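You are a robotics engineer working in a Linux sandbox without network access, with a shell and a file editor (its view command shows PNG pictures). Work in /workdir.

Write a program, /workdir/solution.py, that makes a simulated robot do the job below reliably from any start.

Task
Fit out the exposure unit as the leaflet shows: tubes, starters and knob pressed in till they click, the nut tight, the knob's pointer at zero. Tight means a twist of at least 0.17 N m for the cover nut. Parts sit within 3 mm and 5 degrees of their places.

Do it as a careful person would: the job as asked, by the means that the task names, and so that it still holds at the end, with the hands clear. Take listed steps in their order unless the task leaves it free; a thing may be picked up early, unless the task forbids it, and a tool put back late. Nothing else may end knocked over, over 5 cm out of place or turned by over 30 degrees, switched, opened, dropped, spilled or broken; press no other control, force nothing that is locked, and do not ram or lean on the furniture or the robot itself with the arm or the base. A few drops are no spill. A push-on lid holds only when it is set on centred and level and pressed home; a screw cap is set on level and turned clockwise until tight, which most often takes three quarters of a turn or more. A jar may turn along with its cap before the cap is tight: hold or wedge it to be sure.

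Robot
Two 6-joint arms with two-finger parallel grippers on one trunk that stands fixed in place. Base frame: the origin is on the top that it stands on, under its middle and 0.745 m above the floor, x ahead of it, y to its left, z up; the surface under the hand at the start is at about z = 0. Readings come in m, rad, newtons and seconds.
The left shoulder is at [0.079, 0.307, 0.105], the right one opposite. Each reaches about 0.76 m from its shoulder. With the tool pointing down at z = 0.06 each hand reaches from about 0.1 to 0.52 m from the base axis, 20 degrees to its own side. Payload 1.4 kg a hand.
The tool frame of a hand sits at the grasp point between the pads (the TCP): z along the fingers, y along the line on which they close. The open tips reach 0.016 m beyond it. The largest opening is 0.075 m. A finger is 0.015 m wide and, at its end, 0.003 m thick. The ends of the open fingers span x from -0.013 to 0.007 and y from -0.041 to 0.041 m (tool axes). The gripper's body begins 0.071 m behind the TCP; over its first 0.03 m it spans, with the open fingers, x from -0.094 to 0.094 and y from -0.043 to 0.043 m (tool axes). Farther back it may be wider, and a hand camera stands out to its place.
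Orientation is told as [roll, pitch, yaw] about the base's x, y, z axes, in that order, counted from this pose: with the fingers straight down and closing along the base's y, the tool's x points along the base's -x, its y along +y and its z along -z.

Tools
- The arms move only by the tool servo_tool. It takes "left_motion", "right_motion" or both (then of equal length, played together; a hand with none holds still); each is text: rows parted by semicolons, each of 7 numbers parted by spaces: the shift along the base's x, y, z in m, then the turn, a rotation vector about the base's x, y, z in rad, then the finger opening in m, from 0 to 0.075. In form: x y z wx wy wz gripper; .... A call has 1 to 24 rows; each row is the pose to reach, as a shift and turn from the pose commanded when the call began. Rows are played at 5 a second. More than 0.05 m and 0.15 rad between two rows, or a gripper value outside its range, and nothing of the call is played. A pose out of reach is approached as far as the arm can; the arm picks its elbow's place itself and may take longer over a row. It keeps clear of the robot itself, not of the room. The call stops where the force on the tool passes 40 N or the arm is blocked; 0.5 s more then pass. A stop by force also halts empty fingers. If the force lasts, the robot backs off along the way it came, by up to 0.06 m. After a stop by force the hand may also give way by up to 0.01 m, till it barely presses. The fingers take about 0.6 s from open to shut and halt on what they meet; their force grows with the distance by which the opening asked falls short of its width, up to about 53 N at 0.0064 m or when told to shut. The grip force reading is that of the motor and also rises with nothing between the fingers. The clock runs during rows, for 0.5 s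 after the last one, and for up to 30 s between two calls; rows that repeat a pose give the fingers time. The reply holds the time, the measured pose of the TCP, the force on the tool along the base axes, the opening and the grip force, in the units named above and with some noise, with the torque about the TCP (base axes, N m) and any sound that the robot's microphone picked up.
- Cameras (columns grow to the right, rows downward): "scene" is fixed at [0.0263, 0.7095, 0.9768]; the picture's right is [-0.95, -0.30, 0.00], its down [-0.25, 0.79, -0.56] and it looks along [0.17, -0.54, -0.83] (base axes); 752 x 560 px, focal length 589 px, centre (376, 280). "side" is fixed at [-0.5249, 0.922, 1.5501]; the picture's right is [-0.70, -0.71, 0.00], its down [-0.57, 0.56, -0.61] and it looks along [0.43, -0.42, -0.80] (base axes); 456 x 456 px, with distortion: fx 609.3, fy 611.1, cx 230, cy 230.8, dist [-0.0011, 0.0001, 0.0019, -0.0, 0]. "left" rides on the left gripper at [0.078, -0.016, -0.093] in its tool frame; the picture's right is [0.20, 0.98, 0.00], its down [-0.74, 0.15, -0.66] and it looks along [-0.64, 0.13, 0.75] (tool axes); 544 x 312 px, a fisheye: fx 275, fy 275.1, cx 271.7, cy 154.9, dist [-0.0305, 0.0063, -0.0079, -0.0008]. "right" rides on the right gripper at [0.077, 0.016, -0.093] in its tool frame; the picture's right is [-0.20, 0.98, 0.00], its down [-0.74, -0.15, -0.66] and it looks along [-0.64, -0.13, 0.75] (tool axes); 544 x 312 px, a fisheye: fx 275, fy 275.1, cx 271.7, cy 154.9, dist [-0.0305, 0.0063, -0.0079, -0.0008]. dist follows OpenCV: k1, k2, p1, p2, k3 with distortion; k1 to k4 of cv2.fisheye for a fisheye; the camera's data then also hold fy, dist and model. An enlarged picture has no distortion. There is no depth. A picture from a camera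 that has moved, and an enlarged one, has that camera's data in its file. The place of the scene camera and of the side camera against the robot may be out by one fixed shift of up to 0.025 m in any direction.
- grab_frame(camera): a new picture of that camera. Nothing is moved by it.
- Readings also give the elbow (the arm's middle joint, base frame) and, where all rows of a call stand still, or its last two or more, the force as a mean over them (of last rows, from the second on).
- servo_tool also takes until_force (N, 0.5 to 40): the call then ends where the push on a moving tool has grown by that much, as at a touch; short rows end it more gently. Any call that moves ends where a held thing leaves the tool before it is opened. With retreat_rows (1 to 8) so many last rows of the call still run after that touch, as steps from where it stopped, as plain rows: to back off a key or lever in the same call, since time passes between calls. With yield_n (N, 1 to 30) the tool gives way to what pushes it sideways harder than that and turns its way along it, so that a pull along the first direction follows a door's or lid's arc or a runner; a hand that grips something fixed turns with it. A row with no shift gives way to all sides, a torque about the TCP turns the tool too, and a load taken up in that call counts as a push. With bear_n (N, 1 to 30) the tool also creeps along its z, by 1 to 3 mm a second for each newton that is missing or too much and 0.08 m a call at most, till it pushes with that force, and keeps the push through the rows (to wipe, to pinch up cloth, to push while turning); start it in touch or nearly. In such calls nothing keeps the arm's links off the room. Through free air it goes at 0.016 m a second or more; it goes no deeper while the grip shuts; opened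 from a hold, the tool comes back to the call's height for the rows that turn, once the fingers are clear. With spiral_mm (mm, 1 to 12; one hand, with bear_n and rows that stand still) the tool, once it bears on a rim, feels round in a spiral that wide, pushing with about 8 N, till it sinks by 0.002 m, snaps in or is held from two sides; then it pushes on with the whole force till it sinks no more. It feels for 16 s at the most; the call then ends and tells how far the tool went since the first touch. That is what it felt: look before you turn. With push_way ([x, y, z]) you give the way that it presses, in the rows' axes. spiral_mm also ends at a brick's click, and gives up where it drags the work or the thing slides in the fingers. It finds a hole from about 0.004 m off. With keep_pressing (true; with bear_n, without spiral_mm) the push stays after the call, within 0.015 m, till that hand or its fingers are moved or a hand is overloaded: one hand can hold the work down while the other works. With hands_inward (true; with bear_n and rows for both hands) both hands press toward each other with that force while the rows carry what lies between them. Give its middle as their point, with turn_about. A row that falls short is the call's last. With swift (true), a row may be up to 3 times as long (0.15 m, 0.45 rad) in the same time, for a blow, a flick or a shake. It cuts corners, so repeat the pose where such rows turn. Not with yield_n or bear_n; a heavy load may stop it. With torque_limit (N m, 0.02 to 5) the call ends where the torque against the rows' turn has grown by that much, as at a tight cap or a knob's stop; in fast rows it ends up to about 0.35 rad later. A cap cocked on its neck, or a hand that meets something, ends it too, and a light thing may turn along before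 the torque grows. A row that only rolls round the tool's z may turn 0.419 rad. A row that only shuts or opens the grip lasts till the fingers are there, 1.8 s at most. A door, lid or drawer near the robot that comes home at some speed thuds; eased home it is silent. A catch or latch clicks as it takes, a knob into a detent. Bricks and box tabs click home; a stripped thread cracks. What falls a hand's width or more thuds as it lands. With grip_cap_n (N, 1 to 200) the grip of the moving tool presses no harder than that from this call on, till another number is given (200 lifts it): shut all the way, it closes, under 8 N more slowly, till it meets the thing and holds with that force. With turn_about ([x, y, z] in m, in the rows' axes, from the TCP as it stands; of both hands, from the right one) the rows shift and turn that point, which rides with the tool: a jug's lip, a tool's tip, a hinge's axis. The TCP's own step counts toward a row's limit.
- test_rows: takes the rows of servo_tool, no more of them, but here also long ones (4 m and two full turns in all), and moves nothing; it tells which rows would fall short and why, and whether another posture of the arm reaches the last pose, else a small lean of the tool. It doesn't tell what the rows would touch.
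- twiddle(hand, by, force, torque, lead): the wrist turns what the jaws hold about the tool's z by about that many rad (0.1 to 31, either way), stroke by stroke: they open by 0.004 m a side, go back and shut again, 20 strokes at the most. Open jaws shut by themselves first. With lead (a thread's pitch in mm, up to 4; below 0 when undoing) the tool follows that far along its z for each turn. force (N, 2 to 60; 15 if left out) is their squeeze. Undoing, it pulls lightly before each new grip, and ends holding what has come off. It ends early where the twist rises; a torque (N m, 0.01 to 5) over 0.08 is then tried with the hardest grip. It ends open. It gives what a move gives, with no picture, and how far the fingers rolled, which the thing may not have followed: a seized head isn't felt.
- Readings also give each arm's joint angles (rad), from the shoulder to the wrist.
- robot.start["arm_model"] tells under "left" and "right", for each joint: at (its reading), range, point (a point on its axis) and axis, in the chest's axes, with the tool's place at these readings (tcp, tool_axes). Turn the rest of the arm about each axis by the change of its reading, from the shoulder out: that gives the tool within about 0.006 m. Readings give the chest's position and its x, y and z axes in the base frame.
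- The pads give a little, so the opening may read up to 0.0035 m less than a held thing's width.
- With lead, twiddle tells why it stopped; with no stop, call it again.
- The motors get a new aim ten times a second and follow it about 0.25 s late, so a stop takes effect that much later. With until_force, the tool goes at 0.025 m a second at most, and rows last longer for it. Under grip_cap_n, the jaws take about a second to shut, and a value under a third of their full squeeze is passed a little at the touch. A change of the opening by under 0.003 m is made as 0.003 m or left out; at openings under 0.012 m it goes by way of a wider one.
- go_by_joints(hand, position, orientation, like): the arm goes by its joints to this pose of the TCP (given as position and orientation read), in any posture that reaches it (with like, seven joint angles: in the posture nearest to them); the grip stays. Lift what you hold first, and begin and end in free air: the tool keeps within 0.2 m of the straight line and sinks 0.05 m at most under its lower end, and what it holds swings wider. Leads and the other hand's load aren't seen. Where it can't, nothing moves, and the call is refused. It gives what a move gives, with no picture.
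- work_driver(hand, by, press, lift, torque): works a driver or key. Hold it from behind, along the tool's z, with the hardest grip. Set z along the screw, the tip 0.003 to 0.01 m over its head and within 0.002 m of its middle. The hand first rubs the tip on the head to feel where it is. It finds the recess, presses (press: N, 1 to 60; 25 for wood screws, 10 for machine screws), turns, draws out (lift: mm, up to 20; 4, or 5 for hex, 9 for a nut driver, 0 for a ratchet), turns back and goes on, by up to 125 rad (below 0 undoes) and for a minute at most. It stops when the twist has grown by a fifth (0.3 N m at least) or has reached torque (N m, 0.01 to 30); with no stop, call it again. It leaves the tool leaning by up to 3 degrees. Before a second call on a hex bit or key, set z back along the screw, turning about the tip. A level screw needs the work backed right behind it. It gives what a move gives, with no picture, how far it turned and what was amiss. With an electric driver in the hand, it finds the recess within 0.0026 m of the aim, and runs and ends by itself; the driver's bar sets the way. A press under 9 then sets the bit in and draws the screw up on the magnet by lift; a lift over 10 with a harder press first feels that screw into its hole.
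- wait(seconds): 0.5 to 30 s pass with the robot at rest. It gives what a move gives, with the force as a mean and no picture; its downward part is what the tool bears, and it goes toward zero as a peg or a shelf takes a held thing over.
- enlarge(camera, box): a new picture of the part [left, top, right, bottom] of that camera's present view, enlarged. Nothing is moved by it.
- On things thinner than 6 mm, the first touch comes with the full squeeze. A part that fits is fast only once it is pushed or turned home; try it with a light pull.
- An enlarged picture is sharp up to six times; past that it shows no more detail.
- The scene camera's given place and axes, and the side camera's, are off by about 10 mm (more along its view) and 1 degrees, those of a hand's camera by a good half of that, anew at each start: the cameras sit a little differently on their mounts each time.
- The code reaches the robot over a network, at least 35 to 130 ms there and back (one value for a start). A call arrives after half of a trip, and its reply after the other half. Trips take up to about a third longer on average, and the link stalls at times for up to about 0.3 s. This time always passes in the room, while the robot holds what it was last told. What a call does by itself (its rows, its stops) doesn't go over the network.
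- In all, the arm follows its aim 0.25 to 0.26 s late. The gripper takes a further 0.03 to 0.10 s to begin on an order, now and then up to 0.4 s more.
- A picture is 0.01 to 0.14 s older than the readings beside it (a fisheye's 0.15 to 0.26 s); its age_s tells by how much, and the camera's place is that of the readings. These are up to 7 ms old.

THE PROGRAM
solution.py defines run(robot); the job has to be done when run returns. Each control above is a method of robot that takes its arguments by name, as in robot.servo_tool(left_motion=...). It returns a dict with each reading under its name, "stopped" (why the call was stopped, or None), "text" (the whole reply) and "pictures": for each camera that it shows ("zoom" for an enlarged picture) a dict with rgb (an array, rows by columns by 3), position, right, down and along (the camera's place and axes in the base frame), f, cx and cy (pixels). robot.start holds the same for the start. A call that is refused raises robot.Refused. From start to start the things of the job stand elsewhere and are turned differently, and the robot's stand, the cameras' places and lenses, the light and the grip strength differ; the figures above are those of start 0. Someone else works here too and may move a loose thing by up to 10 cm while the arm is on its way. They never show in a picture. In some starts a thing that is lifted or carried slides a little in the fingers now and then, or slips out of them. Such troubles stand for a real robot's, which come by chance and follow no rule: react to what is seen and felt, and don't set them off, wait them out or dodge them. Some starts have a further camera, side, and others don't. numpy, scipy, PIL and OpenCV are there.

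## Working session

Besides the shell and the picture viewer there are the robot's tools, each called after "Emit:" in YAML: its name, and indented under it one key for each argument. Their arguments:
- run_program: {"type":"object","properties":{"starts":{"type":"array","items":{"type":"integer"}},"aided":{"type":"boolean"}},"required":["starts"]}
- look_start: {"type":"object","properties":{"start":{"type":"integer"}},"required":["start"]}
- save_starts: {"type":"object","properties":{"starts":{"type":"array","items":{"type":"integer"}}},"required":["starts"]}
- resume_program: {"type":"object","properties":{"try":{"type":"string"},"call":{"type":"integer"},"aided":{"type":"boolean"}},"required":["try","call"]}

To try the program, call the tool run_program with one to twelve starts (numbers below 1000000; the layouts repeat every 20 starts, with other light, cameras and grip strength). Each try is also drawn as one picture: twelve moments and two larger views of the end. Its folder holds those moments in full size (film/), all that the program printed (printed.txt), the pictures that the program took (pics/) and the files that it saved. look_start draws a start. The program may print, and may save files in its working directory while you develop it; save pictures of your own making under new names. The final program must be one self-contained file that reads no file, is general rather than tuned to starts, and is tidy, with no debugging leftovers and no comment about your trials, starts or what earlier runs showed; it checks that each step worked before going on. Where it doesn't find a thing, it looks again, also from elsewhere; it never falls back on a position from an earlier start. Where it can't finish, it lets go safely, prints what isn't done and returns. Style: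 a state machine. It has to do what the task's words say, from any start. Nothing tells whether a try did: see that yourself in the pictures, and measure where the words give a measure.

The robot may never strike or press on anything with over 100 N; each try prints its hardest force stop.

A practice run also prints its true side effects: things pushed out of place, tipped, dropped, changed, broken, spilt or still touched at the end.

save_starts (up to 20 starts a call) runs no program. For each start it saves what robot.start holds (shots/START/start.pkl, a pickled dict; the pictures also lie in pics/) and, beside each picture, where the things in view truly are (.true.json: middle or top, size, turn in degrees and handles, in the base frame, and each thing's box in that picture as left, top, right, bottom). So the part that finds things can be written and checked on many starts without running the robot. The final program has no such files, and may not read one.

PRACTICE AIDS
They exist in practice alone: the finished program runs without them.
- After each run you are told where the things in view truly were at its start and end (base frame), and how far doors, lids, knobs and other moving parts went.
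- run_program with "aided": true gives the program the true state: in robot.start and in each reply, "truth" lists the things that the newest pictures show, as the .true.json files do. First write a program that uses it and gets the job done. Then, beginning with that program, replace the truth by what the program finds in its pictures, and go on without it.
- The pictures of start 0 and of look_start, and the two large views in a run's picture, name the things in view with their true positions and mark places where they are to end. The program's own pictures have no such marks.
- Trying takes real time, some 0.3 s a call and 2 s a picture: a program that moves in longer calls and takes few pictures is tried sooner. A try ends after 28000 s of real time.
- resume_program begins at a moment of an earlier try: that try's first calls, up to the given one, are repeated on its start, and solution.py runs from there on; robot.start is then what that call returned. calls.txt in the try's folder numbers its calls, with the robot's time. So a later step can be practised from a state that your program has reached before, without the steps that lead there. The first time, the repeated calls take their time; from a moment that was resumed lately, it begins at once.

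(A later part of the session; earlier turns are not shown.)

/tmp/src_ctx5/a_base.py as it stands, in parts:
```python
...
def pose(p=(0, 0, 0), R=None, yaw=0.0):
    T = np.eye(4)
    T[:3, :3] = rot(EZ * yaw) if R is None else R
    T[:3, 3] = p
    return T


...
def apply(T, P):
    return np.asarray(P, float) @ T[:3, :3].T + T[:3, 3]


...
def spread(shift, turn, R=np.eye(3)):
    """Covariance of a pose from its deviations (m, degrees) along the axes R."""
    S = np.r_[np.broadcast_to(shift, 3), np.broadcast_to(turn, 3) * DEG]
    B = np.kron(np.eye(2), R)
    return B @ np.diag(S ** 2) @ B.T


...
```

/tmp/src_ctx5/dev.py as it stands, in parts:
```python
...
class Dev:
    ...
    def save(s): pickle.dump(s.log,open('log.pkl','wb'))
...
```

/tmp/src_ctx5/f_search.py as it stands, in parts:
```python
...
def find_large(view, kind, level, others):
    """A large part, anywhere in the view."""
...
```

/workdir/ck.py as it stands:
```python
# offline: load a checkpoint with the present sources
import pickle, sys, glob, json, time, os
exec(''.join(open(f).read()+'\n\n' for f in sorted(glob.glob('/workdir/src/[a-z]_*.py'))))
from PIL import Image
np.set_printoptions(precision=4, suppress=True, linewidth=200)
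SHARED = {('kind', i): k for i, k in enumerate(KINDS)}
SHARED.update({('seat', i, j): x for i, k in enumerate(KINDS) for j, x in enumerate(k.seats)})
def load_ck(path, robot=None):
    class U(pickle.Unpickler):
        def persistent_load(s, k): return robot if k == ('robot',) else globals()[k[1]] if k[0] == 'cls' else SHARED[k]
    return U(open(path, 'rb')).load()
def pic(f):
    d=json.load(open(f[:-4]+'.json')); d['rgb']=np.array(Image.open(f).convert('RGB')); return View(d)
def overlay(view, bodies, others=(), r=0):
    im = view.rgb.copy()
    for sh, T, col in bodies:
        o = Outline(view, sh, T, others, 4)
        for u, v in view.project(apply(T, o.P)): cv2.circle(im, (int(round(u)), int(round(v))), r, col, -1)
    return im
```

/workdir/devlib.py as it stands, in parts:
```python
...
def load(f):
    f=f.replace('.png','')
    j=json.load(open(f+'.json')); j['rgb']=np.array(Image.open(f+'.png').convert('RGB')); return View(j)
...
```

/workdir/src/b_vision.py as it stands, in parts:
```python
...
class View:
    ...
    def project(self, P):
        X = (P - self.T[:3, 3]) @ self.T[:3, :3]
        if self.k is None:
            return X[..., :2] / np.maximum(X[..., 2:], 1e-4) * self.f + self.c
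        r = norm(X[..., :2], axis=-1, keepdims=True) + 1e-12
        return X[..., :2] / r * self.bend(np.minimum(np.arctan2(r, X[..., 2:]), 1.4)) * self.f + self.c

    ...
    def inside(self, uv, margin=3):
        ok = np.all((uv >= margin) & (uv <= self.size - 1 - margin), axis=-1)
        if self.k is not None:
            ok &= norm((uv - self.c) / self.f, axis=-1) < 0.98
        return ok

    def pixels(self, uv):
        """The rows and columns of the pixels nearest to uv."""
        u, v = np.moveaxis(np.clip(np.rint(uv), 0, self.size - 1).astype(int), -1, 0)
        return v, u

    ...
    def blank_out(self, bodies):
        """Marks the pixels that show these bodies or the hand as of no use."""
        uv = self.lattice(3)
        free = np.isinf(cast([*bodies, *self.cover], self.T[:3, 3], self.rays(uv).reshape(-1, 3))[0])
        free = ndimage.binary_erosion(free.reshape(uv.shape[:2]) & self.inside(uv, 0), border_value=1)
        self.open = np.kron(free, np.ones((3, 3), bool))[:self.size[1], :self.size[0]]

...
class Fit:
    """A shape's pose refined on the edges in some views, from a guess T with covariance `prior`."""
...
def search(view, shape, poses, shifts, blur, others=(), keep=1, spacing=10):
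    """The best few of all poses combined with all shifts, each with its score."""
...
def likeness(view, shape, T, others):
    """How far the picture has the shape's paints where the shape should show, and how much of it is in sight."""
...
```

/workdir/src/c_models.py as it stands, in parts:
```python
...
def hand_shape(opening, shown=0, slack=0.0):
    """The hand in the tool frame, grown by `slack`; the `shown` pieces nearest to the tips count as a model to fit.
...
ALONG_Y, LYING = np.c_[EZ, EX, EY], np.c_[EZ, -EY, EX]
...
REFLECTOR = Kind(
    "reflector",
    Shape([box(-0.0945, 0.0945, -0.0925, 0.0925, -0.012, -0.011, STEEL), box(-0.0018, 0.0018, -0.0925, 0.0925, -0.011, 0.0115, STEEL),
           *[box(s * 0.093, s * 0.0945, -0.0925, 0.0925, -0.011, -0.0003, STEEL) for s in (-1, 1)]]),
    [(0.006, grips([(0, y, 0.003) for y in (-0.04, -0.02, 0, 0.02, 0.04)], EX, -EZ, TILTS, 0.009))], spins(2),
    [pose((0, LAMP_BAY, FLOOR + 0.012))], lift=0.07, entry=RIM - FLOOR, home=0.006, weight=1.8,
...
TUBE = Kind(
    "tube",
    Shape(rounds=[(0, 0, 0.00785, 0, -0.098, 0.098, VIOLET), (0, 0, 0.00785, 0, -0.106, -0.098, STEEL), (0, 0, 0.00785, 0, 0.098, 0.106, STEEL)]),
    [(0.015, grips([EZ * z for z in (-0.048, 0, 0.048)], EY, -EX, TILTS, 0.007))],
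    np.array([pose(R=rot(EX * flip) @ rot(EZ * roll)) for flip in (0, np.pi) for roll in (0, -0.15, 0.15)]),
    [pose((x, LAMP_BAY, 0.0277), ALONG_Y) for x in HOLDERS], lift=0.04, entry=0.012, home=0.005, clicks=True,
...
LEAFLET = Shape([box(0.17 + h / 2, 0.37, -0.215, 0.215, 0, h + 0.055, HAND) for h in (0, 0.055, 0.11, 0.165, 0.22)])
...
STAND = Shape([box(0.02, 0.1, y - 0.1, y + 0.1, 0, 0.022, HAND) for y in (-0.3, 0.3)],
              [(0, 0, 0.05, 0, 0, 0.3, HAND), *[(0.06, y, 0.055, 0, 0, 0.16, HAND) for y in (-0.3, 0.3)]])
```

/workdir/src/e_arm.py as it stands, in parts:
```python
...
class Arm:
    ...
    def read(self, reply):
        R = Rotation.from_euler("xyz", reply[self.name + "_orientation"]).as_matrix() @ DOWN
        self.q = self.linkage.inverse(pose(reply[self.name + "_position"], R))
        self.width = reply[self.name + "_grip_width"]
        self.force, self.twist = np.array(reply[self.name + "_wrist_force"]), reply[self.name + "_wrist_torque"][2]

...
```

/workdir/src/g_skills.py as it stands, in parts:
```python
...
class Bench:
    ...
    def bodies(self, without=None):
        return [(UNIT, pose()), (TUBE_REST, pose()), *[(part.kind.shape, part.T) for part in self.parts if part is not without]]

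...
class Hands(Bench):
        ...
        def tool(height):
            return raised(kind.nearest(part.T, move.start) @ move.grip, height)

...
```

View /tmp/m.png

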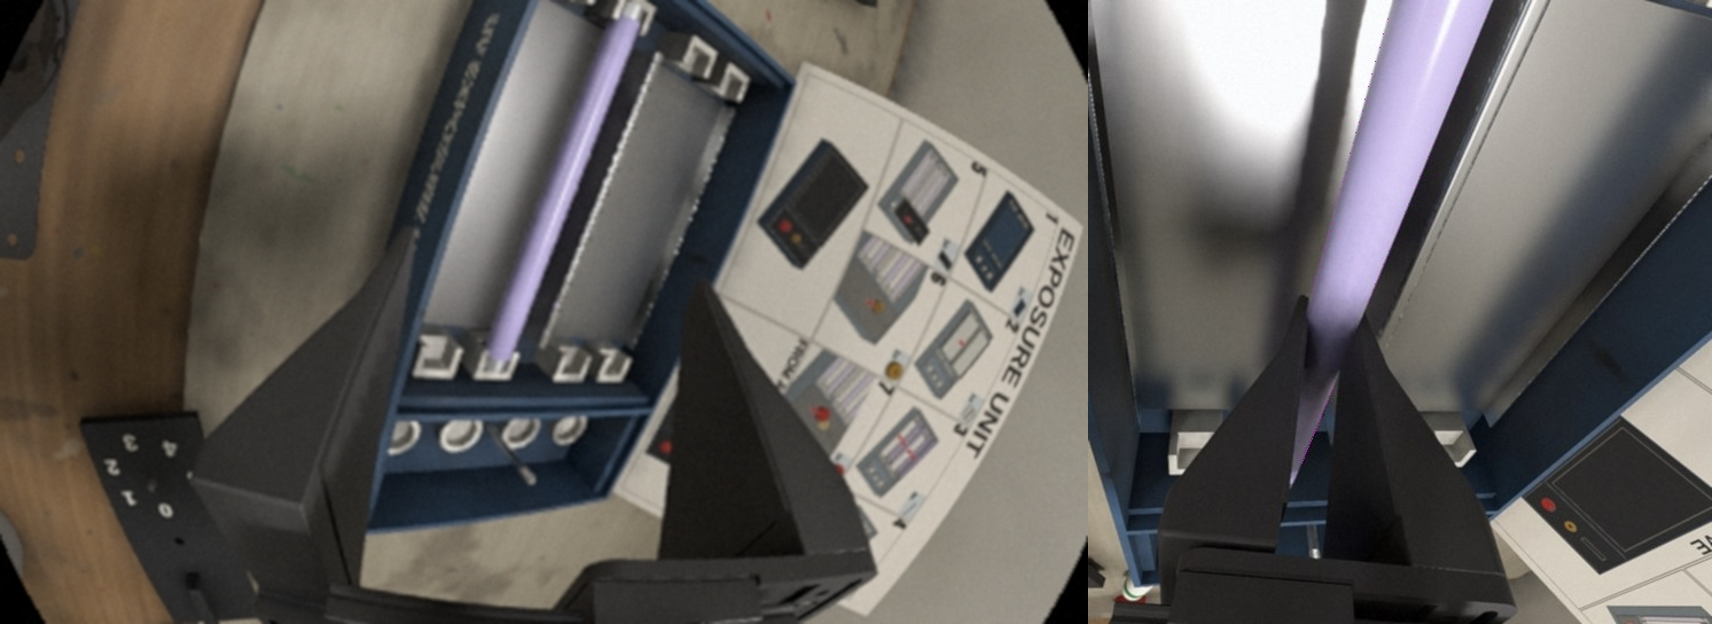

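```bash
cd /workdir && cat >> ck.py <<'EOF'
def view_at(run, n, job):
    """the grab_frame picture of call n with the calibration of job"""
    calls=[l.split() for l in open(f'{run}/calls.txt') if l[0].isdigit()]
    k=sum(c[3]=='grab_frame' for c in calls[:n]); assert calls[n-1][3]=='grab_frame', calls[n-1]
    files=sorted([f for f in glob.glob(f'{run}/pics/*.png') if f.endswith(('left.png','right.png')) and not os.path.basename(f).startswith('000')],key=lambda f:int(os.path.basename(f).split('_')[0]))
    f=files[k-1]; a=job.arms[f.endswith('right.png')]
    tr=[e for e in pickle.load(open(f'{run}/trace.pkl','rb')) if e['name']==a.name]
    e=[e for e in tr if e['n']<n][-1]; nx=[e for e in tr if e['n']>n]
    a.q=e['q']; a.aim=nx[0]['aim0'] if nx else a.q.copy(); a.load=e['load']; a.width=float(re.search(a.name+r'_grip_width: (\S+)',e['text']).group(1))
    v=pic(f); v.T=a.lens.T=a.tool@a.mount; v.cover=[(hand_shape(a.width,slack=0.001),a.tool)]
    return a,v
EOF
cat > t5.py <<'EOF'
exec(open('/workdir/ck.py').read())
run='runs/013_start5'
j,_,_=load_ck(f'{run}/ck_0108_choose.pkl'); ims=[]
print([(p.kind.name,np.round(p.T[:3,3]*1000)) for p in j.parts])
for n in (46,53,61,63):
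    a,v=view_at(run,n,j)
    if n==46:
        p=[p for p in j.parts if p.kind is REFLECTOR][0]
        ims.append(overlay(v,[(REFLECTOR.shape,p.T,(255,0,255))])); continue
    v.blank_out([(LEAFLET, pose()), (STAND, a.base)]+j.bodies()[2:]+j.bodies()[:1])
    T=pose((-0.164,0.325,0.0192),ALONG_Y)
    fit=Fit([v],TUBE.shape,T,spread(0.008,(6,6,8)),j.bodies(),widths=(8,5,3,2,1.5,1))
    ends = v.project(apply(fit.T, [(0, 0, z) for z in (-0.112, -0.1, 0.1, 0.112)]))
    print(n,fit.support,likeness(v,TUBE.shape,fit.T,j.bodies()),v.inside(ends),v.open[v.pixels(ends)],find_large(v,TUBE,0,j.bodies()))
    im=overlay(v,[(TUBE.shape,fit.T,(255,0,255))]); im[~v.open]=im[~v.open]//2+(60,0,0); ims.append(im)
Image.fromarray(np.vstack([np.hstack(ims[:2]),np.hstack(ims[2:])])).resize((1632,936)).save('/tmp/m.png')
EOF
python3 t5.py; grep -v "fit f.*\(hand\|unit\)" runs/013_start12/log.txt | awk '/STATE tighten/{f=1} f' | grep -v "fingers" | head -24 | cut -c1-200
```

```text
[('nut', array([-216., -300.,    3.])), ('starter', array([ -84., -250.,   11.])), ('starter', array([-126., -192.,   11.])), ('starter', array([ -75., -404.,   11.])), ('starter', array([-101., -454.,   11.])), ('knob', array([-147., -378.,    0.])), ('reflector', array([ 109., -305.,   12.])), ('tube', array([-56., 327.,  19.])), ('tube', array([-92., 328.,  19.])), ('tube', array([-128.,  333.,   19.])), ('pane', array([155., 400.,   9.]))]
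53 0.8891769039879075 (np.float64(0.9840588595953401), np.float64(0.8367245657568239)) [ True  True  True  True] [ True  True False False] None
61 0.8100876544103087 (np.float64(0.978891820580475), np.float64(0.7195121951219512)) [ True  True  True  True] [ True  True  True  True] None
63 0.8819209280951328 (np.float64(0.9945504087193461), np.float64(0.7193308550185874)) [ True  True False False] [ True  True  True  True] None
[546] STATE tighten t 1268 cpu 259
[551]   slide right (-0.7 0.9 -26.1)(0.3 -0.4 -0.0) left (-0.4 0.0 1.2)(0.2 -0.3 0.2) F [2.9 2.9 0.6]
[551]   home right (-0.4 0.0 1.2)(0.2 -0.3 0.2) -> (-0.4 0.0 1.2)(0.2 -0.3 0.2) in 0
[557]   STROKE False 31 [-0.01, 0.04, 0.05, -0.04]
[563]   STROKE False 31 [0.05, -0.04, 0.04, -0.03]
[569]   STROKE False 31 [0.04, -0.03, 0.08, -0.05]
[575]   STROKE False 31 [0.08, -0.05, 0.04, -0.03]
[581]   STROKE False 31 [0.04, -0.03, 0.04, -0.04]
[587]   STROKE False 31 [0.04, -0.04, 0.03, -0.02]
[593]   STROKE False 31 [0.03, -0.02, 0.06, -0.01]
[599]   STROKE False 31 [0.06, -0.01, 0.05, -0.07]
[605]   STROKE False 31 [0.05, -0.07, 0.04, -0.03]
[611]   STROKE False 31 [0.04, -0.03, 0.08, -0.05]
[617]   STROKE False 31 [0.08, -0.05, 0.05, -0.02]
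[623]   STROKE False 31 [0.05, -0.02, 0.04, -0.02]
[629]   STROKE False 31 [0.04, -0.02, 0.04, -0.04]
[635]   STROKE False 31 [0.04, -0.04, 0.05, -0.03]
[641]   STROKE False 31 [0.05, -0.03, 0.13, -0.02]
[647]   STROKE False 31 [0.13, -0.02, 0.13, -0.04]
[649]   TEXT servo_tool {} stopped in row 24 (right hand): the held thing left the tool; the commanded pose is now the measured one ['stopped in row 24 (right hand): the held thing left the tool; the 
[649] TROUBLE Trouble('the right arm was stopped: stopped in row 24 (right hand): the held thing left the tool; the commanded pose is now the measured one')
[649] STATE recover t 1606 cpu 262
[652] STATE survey t 1611 cpu 262
[654]  LOOK (0.1 -122.2 10.0) right
```

View /tmp/m.png

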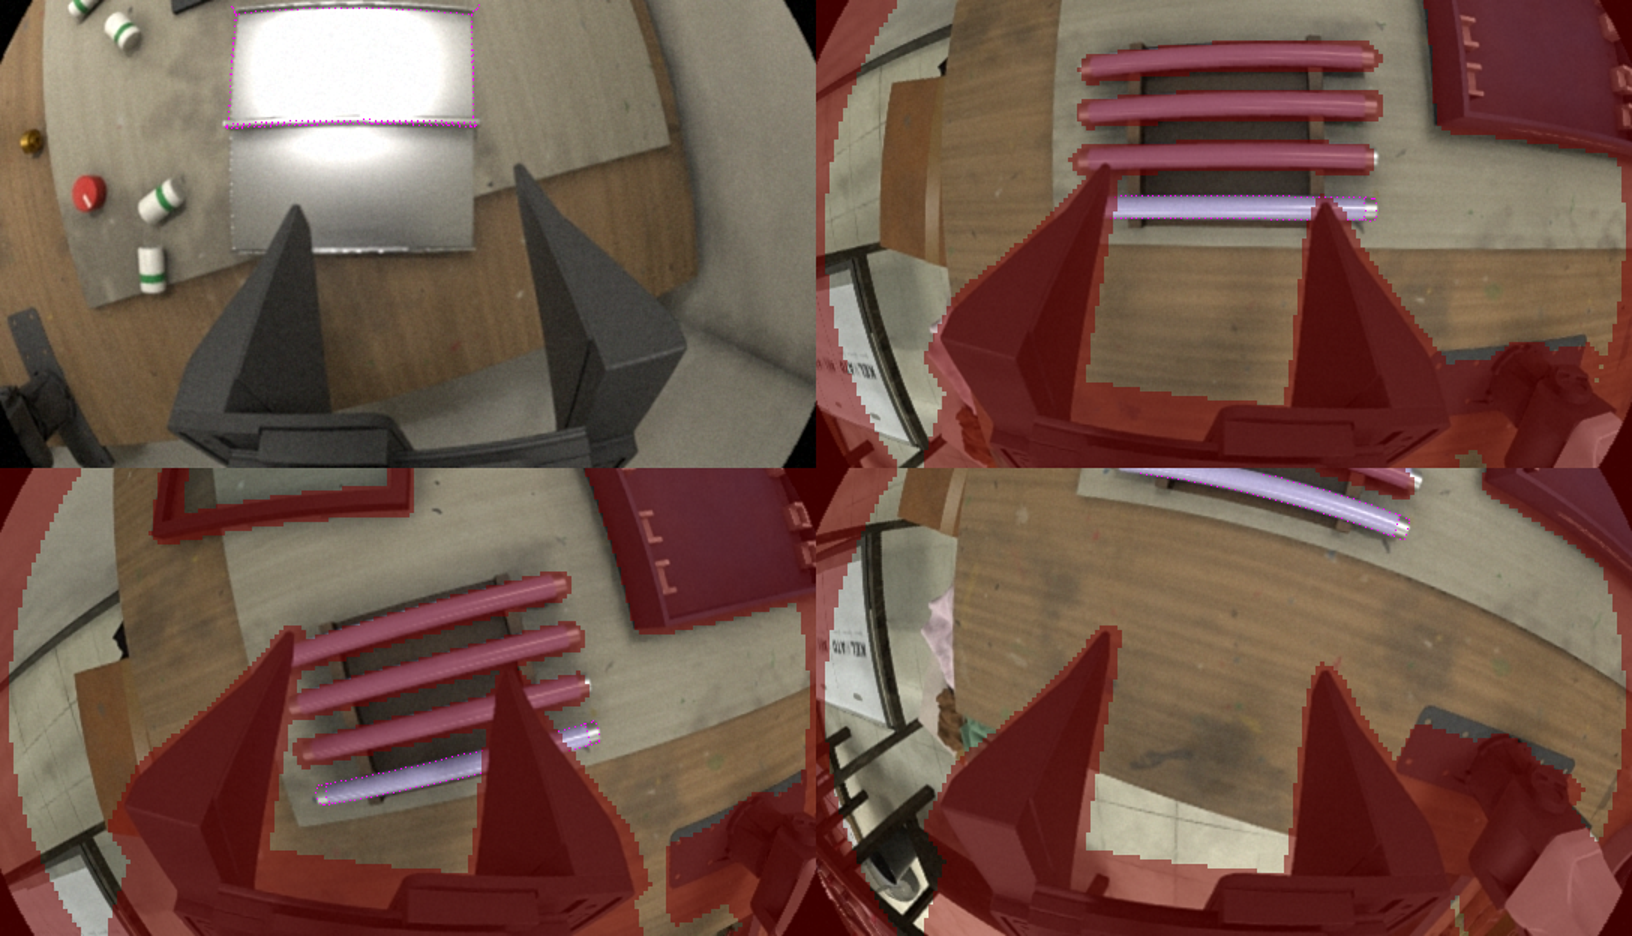

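```bash
cd /workdir; wc -l src/*; cat build.sh; cat src/a_base.py src/b_vision.py
```

```text
   102 src/a_base.py
   357 src/b_vision.py
   170 src/c_models.py
    77 src/d_linkage.py
    43 src/dev.py
   147 src/devtail.py
   252 src/e_arm.py
   164 src/f_plan.py
    92 src/f_search.py
   387 src/g_skills.py
   200 src/h_job.py
    36 src/kin.py
  2027 total
#!/bin/sh
cd /workdir; : > solution.py
for f in src/[a-z]_*.py; do cat $f >> solution.py; printf '\n\n' >> solution.py; done
[ -n "$1" ] && cat src/devtail.py "$@" >> solution.py
python3 -c "compile(open('/workdir/solution.py').read(),'s','exec')" && wc -l solution.py
import itertools
import re

import cv2
import numpy as np
from scipy import ndimage
from scipy.spatial.transform import Rotation

# ---------------------------------------------------------------- rigid motions

DEG = np.pi / 180
EX, EY, EZ = np.eye(3)
DOWN = np.diag([-1.0, 1.0, -1.0])
norm = np.linalg.norm


def rot(v):
    return cv2.Rodrigues(np.asarray(v, float))[0]


def rotvec(R):
    return Rotation.from_matrix(R).as_rotvec()


def unit(v):
    return v / (norm(v, axis=-1, keepdims=True) + 1e-12)


def wrap(angle, period=2 * np.pi):
    return (angle + period / 2) % period - period / 2


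def pose(p=(0, 0, 0), R=None, yaw=0.0):
    T = np.eye(4)
    T[:3, :3] = rot(EZ * yaw) if R is None else R
    T[:3, 3] = p
    return T


def inv(T):
    return np.linalg.inv(T)


def apply(T, P):
    return np.asarray(P, float) @ T[:3, :3].T + T[:3, 3]


def apply_all(poses, P):
    return P @ np.swapaxes(poses[:, :3, :3], 1, 2) + poses[:, None, :3, 3]


def raised(T, height):
    return pose(EZ * height) @ T


def moved(T, shift=(0, 0, 0), turn=(0, 0, 0)):
    """T shifted, and turned about its own origin, along the axes of the outer frame."""
    return pose(T[:3, 3] + shift, rot(turn) @ T[:3, :3])


def spins(count):
    return np.array([pose(yaw=2 * np.pi * k / count) for k in range(count)])


def combine(A, B):
    return (A[:, None] @ B[None]).reshape(-1, 4, 4)


def gap(A, B):
    """The shift and turn that take pose B to pose A."""
    return np.r_[A[:3, 3] - B[:3, 3], rotvec(A[:3, :3] @ B[:3, :3].T)]


def yaw_of(T):
    return np.arctan2(T[1, 0], T[0, 0])


def squared_up(R):
    u, _, v = np.linalg.svd(R)
    return u @ v


def turn_onto(a, b):
    """The shortest rotation that takes direction a to direction b."""
    axis = np.cross(a, b)
    return rot(unit(axis) * np.arctan2(norm(axis), a @ b))


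def spread(shift, turn, R=np.eye(3)):
    """Covariance of a pose from its deviations (m, degrees) along the axes R."""
    S = np.r_[np.broadcast_to(shift, 3), np.broadcast_to(turn, 3) * DEG]
    B = np.kron(np.eye(2), R)
    return B @ np.diag(S ** 2) @ B.T


def lever(arm):
    """Maps a shift and turn at one point to those of a point that lies `arm` from it."""
    B = np.eye(6)
    B[:3, 3:] = np.cross(np.eye(3), arm).T
    return B


# ---------------------------------------------------------------- pictures and model fitting

GROUND, BLUE, WHITE, BLACK, STEEL, GREEN, RED, BRASS, VIOLET, HAND = range(10)
PAINT = np.array([(150, 138, 118), (65, 90, 125), (235, 230, 222), (50, 50, 50), (150, 148, 145), (45, 140, 75),
                  (205, 40, 40), (175, 125, 25), (180, 165, 220), (50, 50, 50)], float)
CHANNELS = np.array([[1 / 3, 1 / 3, 1 / 3], [-1, 0, 1], [-0.6, 1.2, -0.6]])


class View:
    """A picture with its camera. `T` is the camera's pose as far as it is known."""

    def __init__(self, picture):
        self.rgb = np.asarray(picture["rgb"])
        axes = np.array([picture["right"], picture["down"], picture["along"]], float).T
        self.T = pose(picture["position"], squared_up(axes))
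        self.f = np.array([picture["f"], picture.get("fy", picture["f"])], float)
        self.c = np.array([picture["cx"], picture["cy"]], float) - 0.5
        self.k = np.array(picture["dist"], float) if picture.get("model") == "fisheye" else None
        self.size = np.array(self.rgb.shape[1::-1])
        self.channels = (self.rgb.astype(np.float32) @ CHANNELS.T).astype(np.float32)
        self.cover, self.slopes = [], {}
        self.open = np.ones(self.rgb.shape[:2], bool)

    def bend(self, angle):
        return angle * (1 + sum(k * angle ** (2 * i + 2) for i, k in enumerate(self.k)))

    def project(self, P):
        X = (P - self.T[:3, 3]) @ self.T[:3, :3]
        if self.k is None:
            return X[..., :2] / np.maximum(X[..., 2:], 1e-4) * self.f + self.c
        r = norm(X[..., :2], axis=-1, keepdims=True) + 1e-12
        return X[..., :2] / r * self.bend(np.minimum(np.arctan2(r, X[..., 2:]), 1.4)) * self.f + self.c

    def rays(self, uv):
        m = (np.asarray(uv, float) - self.c) / self.f
        if self.k is not None:
            r = norm(m, axis=-1, keepdims=True) + 1e-12
            angles = np.linspace(0, 1.4, 200)
            m = m / r * np.tan(np.interp(r, self.bend(angles), angles))
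        return unit(np.concatenate([m, np.ones_like(m[..., :1])], -1)) @ self.T[:3, :3].T

    def on_level(self, uv, z):
        """Where the rays through these pixels meet the level plane at height z."""
        d = self.rays(uv)
        return self.T[:3, 3] + d * ((z - self.T[2, 3]) / np.minimum(d[..., 2:], -1e-3))

    def inside(self, uv, margin=3):
        ok = np.all((uv >= margin) & (uv <= self.size - 1 - margin), axis=-1)
        if self.k is not None:
            ok &= norm((uv - self.c) / self.f, axis=-1) < 0.98
        return ok

    def pixels(self, uv):
        """The rows and columns of the pixels nearest to uv."""
        u, v = np.moveaxis(np.clip(np.rint(uv), 0, self.size - 1).astype(int), -1, 0)
        return v, u

    def lattice(self, step):
        return np.mgrid[0:self.size[1]:step, 0:self.size[0]:step].transpose(1, 2, 0)[..., ::-1].astype(float)

    def levelled(self, cell):
        """The same picture as a camera at this place would take it looking straight down, a pixel for each cell."""
        half = int(1.4 * self.T[2, 3] / cell)
        top = View({"rgb": np.zeros((2 * half, 2 * half, 3), np.uint8), "position": self.T[:3, 3], "right": -EY,
                    "down": -EX, "along": -EZ, "f": self.T[2, 3] / cell, "cx": half, "cy": half})
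        uv = self.project(top.on_level(top.lattice(1), 0)).astype(np.float32)
        top.channels = cv2.remap(cv2.GaussianBlur(self.channels, (0, 0), 0.8), uv, None, cv2.INTER_LINEAR)
        top.open = self.inside(uv, 6) & self.open[self.pixels(uv)]
        return top

    def blank_out(self, bodies):
        """Marks the pixels that show these bodies or the hand as of no use."""
        uv = self.lattice(3)
        free = np.isinf(cast([*bodies, *self.cover], self.T[:3, 3], self.rays(uv).reshape(-1, 3))[0])
        free = ndimage.binary_erosion(free.reshape(uv.shape[:2]) & self.inside(uv, 0), border_value=1)
        self.open = np.kron(free, np.ones((3, 3), bool))[:self.size[1], :self.size[0]]

    def painted(self):
        """For each paint, which pixels could have it."""
        r, g, b = np.log(cv2.GaussianBlur(self.rgb, (0, 0), 0.7) + 8.0).transpose(2, 0, 1)
        red, blue, light = r - g, b - g, np.exp(g - np.percentile(g, 85))
        grey = (np.abs(red) < 0.14) & (np.abs(blue) < 0.17)
        soft = cv2.GaussianBlur(self.rgb.astype(np.float32), (0, 0), 0.9)
        lead = soft[..., 1:2] - soft + 128
        greener = np.minimum(lead - cv2.medianBlur(np.clip(lead, 0, 255).astype(np.uint8), 25), lead - 124)[..., ::2].min(2) > 5
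        return {BLUE: (red < -0.08) & (blue > 0.06), WHITE: (red > -0.2) & (red < 0.4) & (np.abs(blue) < 0.2),
                BLACK: grey & (light < 0.72), STEEL: (np.abs(red) < 0.08) & (np.abs(blue) < 0.11) | (light > 1.3),
                GREEN: (red < -0.25) & (blue < -0.1) | greener, RED: red > 0.55, VIOLET: (blue > 0.08) & (red > -0.06),
                BRASS: (blue < -0.35 - red) & (red > -0.05) & (red < 0.5)}

    def pixel_size(self, p):
        return norm(p - self.T[:3, 3], axis=-1) / self.f[0]

    def slope(self, blur):
        """Colour gradients (rows, columns, direction, channel), scaled to read as the height of a step."""
        if blur not in self.slopes:
            soft = cv2.GaussianBlur(self.channels, (0, 0), blur)
            both = [cv2.Sobel(soft, cv2.CV_32F, dx, 1 - dx, ksize=1) for dx in (1, 0)]
            self.slopes = {blur: np.stack(both, 2) * (1.25 * blur)}
        return self.slopes[blur]


def box(x0, x1, y0, y1, z0, z1, paint):
    return wedge(z0, (x0, x1, y0, y1), z1, (x0, x1, y0, y1), paint)


def wedge(z0, section0, z1, section1, paint):
    """The block between two level rectangles (x0, x1, y0, y1): its eight corners and its paint."""
    levels = sorted([(z0, section0), (z1, section1)])
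    return [(x, y, z) for z, s in levels for x in sorted(s[:2]) for y in sorted(s[2:])], paint


class Shape:
    """A rigid model made of blocks and of rounds along z (x, y, radius, bore, z0, z1, paint)."""

    FACES = np.array([(0, 1, 2), (4, 6, 5), (0, 4, 1), (2, 3, 6), (0, 2, 4), (1, 5, 3)])
    EDGES = np.array([(a, a | bit) for a in range(8) for bit in (1, 2, 4) if not a & bit])

    def __init__(self, blocks=(), rounds=()):
        self.corners = np.array([corners for corners, _ in blocks], float).reshape(-1, 8, 3)
        self.paints = np.array([paint for _, paint in blocks], int)
        self.rounds = np.array(rounds, float).reshape(-1, 7)
        a, b, c = (self.corners[:, self.FACES[:, k]] for k in range(3))
        self.normals = unit(np.cross(b - a, c - a))
        self.offsets = (self.normals * a).sum(2)
        self.points = self.edges(np.zeros(3), lambda at: np.full(len(at), 0.004))[0]
        self.lo, self.hi = self.points.min(0), self.points.max(0)
        ring = spins(12)[:, :3, 0]
        self.pieces = [*self.corners, *[np.vstack([(x, y, z) + r * ring for z in zs]) for x, y, r, _, *zs, _ in self.rounds]]

    def contains(self, P, margin):
        """Which of the points lie in the shape grown by the margin."""
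        x, y, r, _, z0, z1, _ = self.rounds.T
        in_block = (np.einsum("...i,kfi->...kf", P, self.normals) < self.offsets + margin).all(-1).any(-1)
        X, Y, Z = np.moveaxis(P[..., None], -2, 0)
        return in_block | ((np.hypot(X - x, Y - y) < r + margin) & (Z > z0 - margin) & (Z < z1 + margin)).any(-1)

    @staticmethod
    def passing(eye, d, centres, radii):
        """The pairs of a ray and a ball that it passes through."""
        to = centres - eye
        return np.nonzero((to ** 2).sum(1) - (d @ to.T) ** 2 < radii ** 2)

    def block_hits(self, eye, d):
        centres = self.corners.mean(1)
        ray, k = self.passing(eye, d, centres, norm(self.corners - centres[:, None], axis=2).max(1))
        rate = np.einsum("pfi,pi->pf", self.normals[k], d[ray])
        t = (self.offsets - self.normals @ eye)[k] / np.where(rate == 0, 1e-12, rate)
        enter = np.where(rate < 0, t, -np.inf)
        hit = enter.max(1) <= np.where(rate < 0, np.inf, t).min(1)
        ray, k, enter = ray[hit], k[hit], enter[hit]
        yield ray, enter.max(1), self.paints[k], self.normals[k, enter.argmax(1)]

    def round_hits(self, eye, d):
        x, y, r, _, z0, z1, _ = self.rounds.T
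        ray, k = self.passing(eye, d, np.c_[x, y, (z0 + z1) / 2], np.hypot(r, (z1 - z0) / 2))
        x, y, r, bore, z0, z1, paint = self.rounds[k].T
        flat, rise, e = d[ray] * (1, 1, 0), d[ray, 2] + 1e-12, np.c_[eye[0] - x, eye[1] - y, 0 * x]
        a, b = (flat ** 2).sum(1) + 1e-12, (flat * e).sum(1)
        for radius, side in ((r, 1), (bore, -1)):
            root = b * b - a * ((e * e).sum(1) - radius ** 2)
            t = (-b - side * np.sqrt(np.abs(root))) / a
            hit = (root > 0) & (eye[2] + t * rise > z0) & (eye[2] + t * rise < z1)
            yield ray[hit], t[hit], paint[hit], side * unit(e + t[:, None] * flat)[hit]
        t = (np.where(rise < 0, z1, z0) - eye[2]) / rise
        off = norm(e + t[:, None] * flat, axis=1)
        hit = (off < r) & (off >= bore)
        yield ray[hit], t[hit], paint[hit], -np.sign(rise[hit])[:, None] * EZ

    def hits(self, eye, d):
        """All that the rays d from eye meet: the ray's number, depth, paint and surface normal."""
        if len(self.corners):
            yield from self.block_hits(eye, d)
        if len(self.rounds):
            yield from self.round_hits(eye, d)

    def edges(self, eye, step):
        """Points and directions on all that may show as an edge from eye; step(points) gives their spacing."""
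        lines, P, D = [self.corners[:, self.EDGES].reshape(-1, 2, 3)], [], []
        for x, y, r, bore, z0, z1, _ in self.rounds:
            for radius, z in itertools.product((r, bore)[:1 + (bore > 0)], (z0, z1)):
                count = np.clip(2 * np.pi * radius / step(np.array([[x, y, z]]))[0], 8, 48)
                a = np.linspace(0, 2 * np.pi, int(count), endpoint=False)
                P.append(np.c_[x + radius * np.cos(a), y + radius * np.sin(a), np.full(len(a), z)])
                D.append(np.c_[-np.sin(a), np.cos(a), 0 * a])
            e = eye[:2] - (x, y)
            for side in (-1, 1):
                a = np.arctan2(e[1], e[0]) + side * np.arccos(r / max(norm(e), r))
                lines.append([[(x + r * np.cos(a), y + r * np.sin(a), z) for z in (z0, z1)]])
        start, end = np.concatenate(lines).transpose(1, 0, 2)
        counts = np.minimum(np.rint(norm(end - start, axis=1) / step((start + end) / 2)), 90).astype(int)
        line = np.repeat(np.arange(len(counts)), counts)
        share = (np.arange(len(line)) - (counts.cumsum() - counts)[line] + 0.5) / counts[line]
        P.append(start[line] + share[:, None] * (end - start)[line])
        D.append(unit(end - start)[line])
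        return np.vstack(P), np.vstack(D)


def cast(bodies, eye, d):
    """Depth, paint and surface normal of what the rays d from eye meet first among the (shape, pose) pairs."""
    depth, paint, normal = np.full(len(d), np.inf), np.zeros(len(d), int), np.tile(EZ, (len(d), 1))
    for shape, T in bodies:
        for ray, t, colour, n in shape.hits(apply(inv(T), eye), d @ T[:3, :3]):
            nearer = np.flatnonzero((t > 0) & (t < depth[ray]))
            k = nearer[np.argsort(-t[nearer])]
            depth[ray[k]], paint[ray[k]], normal[ray[k]] = t[k], colour[k], n[k] @ T[:3, :3].T
    return depth, paint, normal


class Outline:
    """The edge points of a shape that a view shows, with the change of colour to expect across each."""

    def __init__(self, view, shape, T, others=(), spacing=7, clip=True):
        eye = view.T[:3, 3]
        P, D = shape.edges(apply(inv(T), eye), lambda at: spacing * view.pixel_size(apply(T, at)))
        W = apply(T, P)
        uv = view.project(W)
        along = (view.project(W + 1e-4 * D @ T[:3, :3].T) - uv) / 1e-4
        reach = norm(W - eye, axis=1)
        keep = ((W - eye) @ view.T[:3, 2] > 0.02) & (norm(along, axis=1) * reach > 0.25 * view.f[0])
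        self.total = int(keep.sum())
        if clip:
            keep &= view.inside(uv)
        P, uv, reach, n = P[keep], uv[keep], reach[keep], unit(along[keep]) @ [[0, 1], [-1, 0]]
        bodies = [(shape, T), *others, *view.cover]
        pixel, rays = reach / view.f[0], [view.rays(uv + s * n) for s in (-0.3, 0.3)]
        (ta, pa, na), (tb, pb, nb) = (cast(bodies, eye, d) for d in rays)
        behind = (np.minimum([ta, tb], 9) - reach) / pixel
        touch = (np.abs(behind * (np.array(rays) * [na, nb]).sum(2)) < 1) & (np.abs(behind) < 25)
        seen = touch.any(0) & (touch | (behind > -2.5)).all(0) & (pa != HAND) & (pb != HAND)
        keep = seen & ((pa != pb) | ((na * nb).sum(1) < 0.6) | (~touch & (behind > 10)).any(0))
        _, first = np.unique(np.round(P * 5000), axis=0, return_index=True)
        keep &= np.isin(np.arange(len(P)), first)
        self.view, self.P, self.n = view, P[keep], n[keep]
        pa, pb, na, nb = pa[keep], pb[keep], na[keep], nb[keep]
        a, b = (PAINT[p] * (0.55 + 0.45 * np.maximum(m[:, 2:], 0)) @ CHANNELS.T for p, m in ((pa, na), (pb, nb)))
        change = b - a
        vague = ((pa == GROUND) | (pb == GROUND)) & (pa != BLACK) & (pb != BLACK)
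        change[vague, 0] *= 0.25
        shiny = (pa == STEEL) | (pb == STEEL) | vague & ((pa == WHITE) | (pb == WHITE))
        self.signed = (norm(change, axis=1) > 28) & ~shiny & ((pa != pb) | (pa == WHITE))
        self.change = unit(change)
        self.weight = np.where(self.signed, 1.0, 0.6)

    def response(self, step):
        """How much the colour steps (points, ..., channel) look like each point's edge, from 0 to 1."""
        extra = (slice(None),) + (None,) * (step.ndim - 2)
        size = np.where(self.signed[extra], np.maximum((step * self.change[extra]).sum(-1), 0), norm(step, axis=-1))
        return size ** 2 / (size ** 2 + np.where(self.signed, 22.0, 14.0)[extra] ** 2), size

    def score(self, T, shifts, blur):
        """The mean response with the shape at T moved by each of the shifts."""
        uv = self.view.project(apply(T, self.P)[:, None] + shifts[None])
        pixels = self.view.pixels(uv)
        slope = self.view.slope(blur)[pixels]
        step = slope[:, :, 0] * self.n[:, :1, None] + slope[:, :, 1] * self.n[:, 1:, None]
        good = np.where(self.view.inside(uv) & self.view.open[pixels], self.response(step)[0], 0.25)
        return self.weight @ good / max(self.weight.sum(), 8)

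    def candidates(self, T, width):
        """Edges found across each point within `width` pixels: their offsets and strengths."""
        uv = self.view.project(apply(T, self.P))
        s = np.arange(-width - 2.0, width + 2.1, 0.5)
        across = uv[:, None] + s[None, :, None] * self.n[:, None]
        tangent = (self.n @ [[0, -1], [1, 0]])[:, None]
        colour = sum(cv2.remap(self.view.channels, (across + t * tangent).astype(np.float32), None, cv2.INTER_LINEAR,
                               borderMode=cv2.BORDER_REPLICATE) for t in (-2, -1, 0, 1, 2)) / 5
        good, size = self.response(ndimage.gaussian_filter1d(colour, 1.6, axis=1, order=1) * 6.0)
        left, middle, right = size[:, :-2], size[:, 1:-1], size[:, 2:]
        peak = (middle > left) & (middle >= right)
        offset = s[1:-1] + 0.25 * (left - right) / np.where(peak, left - 2 * middle + right, -1e9)
        return offset, np.where(peak, good[:, 1:-1], 0)

    def jacobian(self, T):
        W = apply(T, self.P)
        uv = self.view.project(W)
        push = np.stack([((self.view.project(W + 1e-5 * e) - uv) * self.n).sum(1) / 1e-5 for e in np.eye(3)], 1)
        return np.c_[push, np.cross(W - T[:3, 3], push)]


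class Fit:
    """A shape's pose refined on the edges in some views, from a guess T with covariance `prior`."""

    def __init__(self, views, shape, T, prior, others=(), widths=(12, 6, 3, 1.5, 1), spacing=7, centre=None):
        belief = np.linalg.inv(prior + 1e-12 * np.eye(6))
        centre = T if centre is None else centre
        self.T, self.cov, self.support, self.points = T, prior, 0.0, 0
        for width in widths:
            outlines = [o for o in (Outline(v, shape, self.T, others, spacing) for v in views) if len(o.P)]
            if not outlines:
                self.support, self.points = 0.0, 0
                return
            found = [o.candidates(self.T, int(np.ceil(2.5 * width))) for o in outlines]
            offset, strength = (np.vstack(part) for part in zip(*found))
            J = np.vstack([o.jacobian(self.T) for o in outlines])
            weight = np.concatenate([o.weight for o in outlines])
            drift, step = gap(self.T, centre), np.zeros(6)
            for sigma in width * np.array([1, 1, 0.8, 0.8, 0.6, 0.6]):
                near = strength * np.exp(-0.5 * ((offset - (J @ step)[:, None]) / sigma) ** 2)
                sure = near.sum(1)
                target = (near * offset).sum(1) / (sure + 1e-9)
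                w = weight * sure / (sure + 0.25) / (sigma + 0.5) ** 2 * min(1.0, 80 / len(J))
                H = J.T @ (J * w[:, None]) + belief
                step = np.linalg.solve(H, J.T @ (w * target) - belief @ drift)
            self.T, self.cov = moved(self.T, step[:3], step[3:]), np.linalg.inv(H)
            close = strength * np.exp(-0.5 * ((offset - (J @ step)[:, None]) / 1.5) ** 2)
            self.support, self.points = float(weight @ close.max(1) / weight.sum()), len(J)


def search(view, shape, poses, shifts, blur, others=(), keep=1, spacing=10):
    """The best few of all poses combined with all shifts, each with its score."""
    found = []
    for T in poses:
        outline = Outline(view, shape, T, others, spacing, clip=False)
        if len(outline.P):
            scores = np.concatenate([outline.score(T, part, blur) for part in np.array_split(shifts, 1 + len(shifts) // 800)])
            found.append((scores.max(), moved(T, shifts[scores.argmax()])))
    return sorted(found, key=lambda entry: -entry[0])[:keep]


def grid(reach, step, a=EX, b=EY):
    """Shifts that fill a disc in the plane of a and b."""
    ticks = np.arange(-np.ceil(reach / step), np.ceil(reach / step) + 1) * step
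    return np.array([u * a + v * b for u in ticks for v in ticks if np.hypot(u, v) <= reach + step / 2])


def locate(view, shape, T, cov, others=(), tries=14):
    """The best fit of a shape that is expected at T with covariance cov; it searches first if the doubt is wide."""
    P = apply(T, shape.points)
    shown = P[view.inside(view.project(P))]
    middle = (shown if len(shown) else P).mean(0)
    pixel, arm = view.pixel_size(middle), lever(middle - T[:3, 3])[:3]
    across = view.T[:3, :2].T @ arm
    doubt = np.sqrt(np.linalg.eigvalsh(across @ cov @ across.T).max()) / pixel
    if doubt < 6:
        return Fit([view], shape, T, cov, others, widths=(max(doubt, 3), 3, 1.5, 1))
    steps = np.random.default_rng(1).multivariate_normal(np.zeros(6), cov, tries) * (np.arange(tries) > 0)[:, None]
    steps -= steps @ across.T @ np.linalg.solve(across @ cov @ across.T, across @ cov)
    blur = float(np.clip(np.rint(doubt / 8), 2, 6))
    shifts = grid(2.8 * doubt * pixel, 1.5 * blur * pixel, *view.T[:3, :2].T)
    found = search(view, shape, [moved(T, step[:3], step[3:]) for step in steps], shifts, blur, others, keep=3)
    fits = [Fit([view], shape, start, cov, others, widths=(8, 5, 3, 1.5, 1), centre=T) for _, start in found or [(0, T)]]
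    return max(fits, key=lambda fit: fit.support)


def likeness(view, shape, T, others):
    """How far the picture has the shape's paints where the shape should show, and how much of it is in sight."""
    eye, uv = view.T[:3, 3], view.project(apply(T, shape.points))
    uv = np.stack(np.meshgrid(*np.linspace(uv.min(0), uv.max(0), 48).T), -1).reshape(-1, 2)
    rays = view.rays(uv)
    depth, paint, _ = cast([(shape, T)], eye, rays)
    shown = (depth < cast([*others, *view.cover], eye, rays)[0] + 0.002) & view.inside(uv) & np.isfinite(depth)
    masks, counts = view.painted(), np.bincount(paint[shown], minlength=HAND)
    counts[STEEL] *= counts[STEEL] == counts.sum()
    shares = [masks[p][view.pixels(uv[shown & (paint == p)])].mean() for p in masks if counts[p]]
    weights = [np.sqrt(counts[p]) for p in masks if counts[p]]
    return np.average(shares, weights=weights) if shares else 0.0, shown.sum() / max(np.isfinite(depth).sum(), 1)
```

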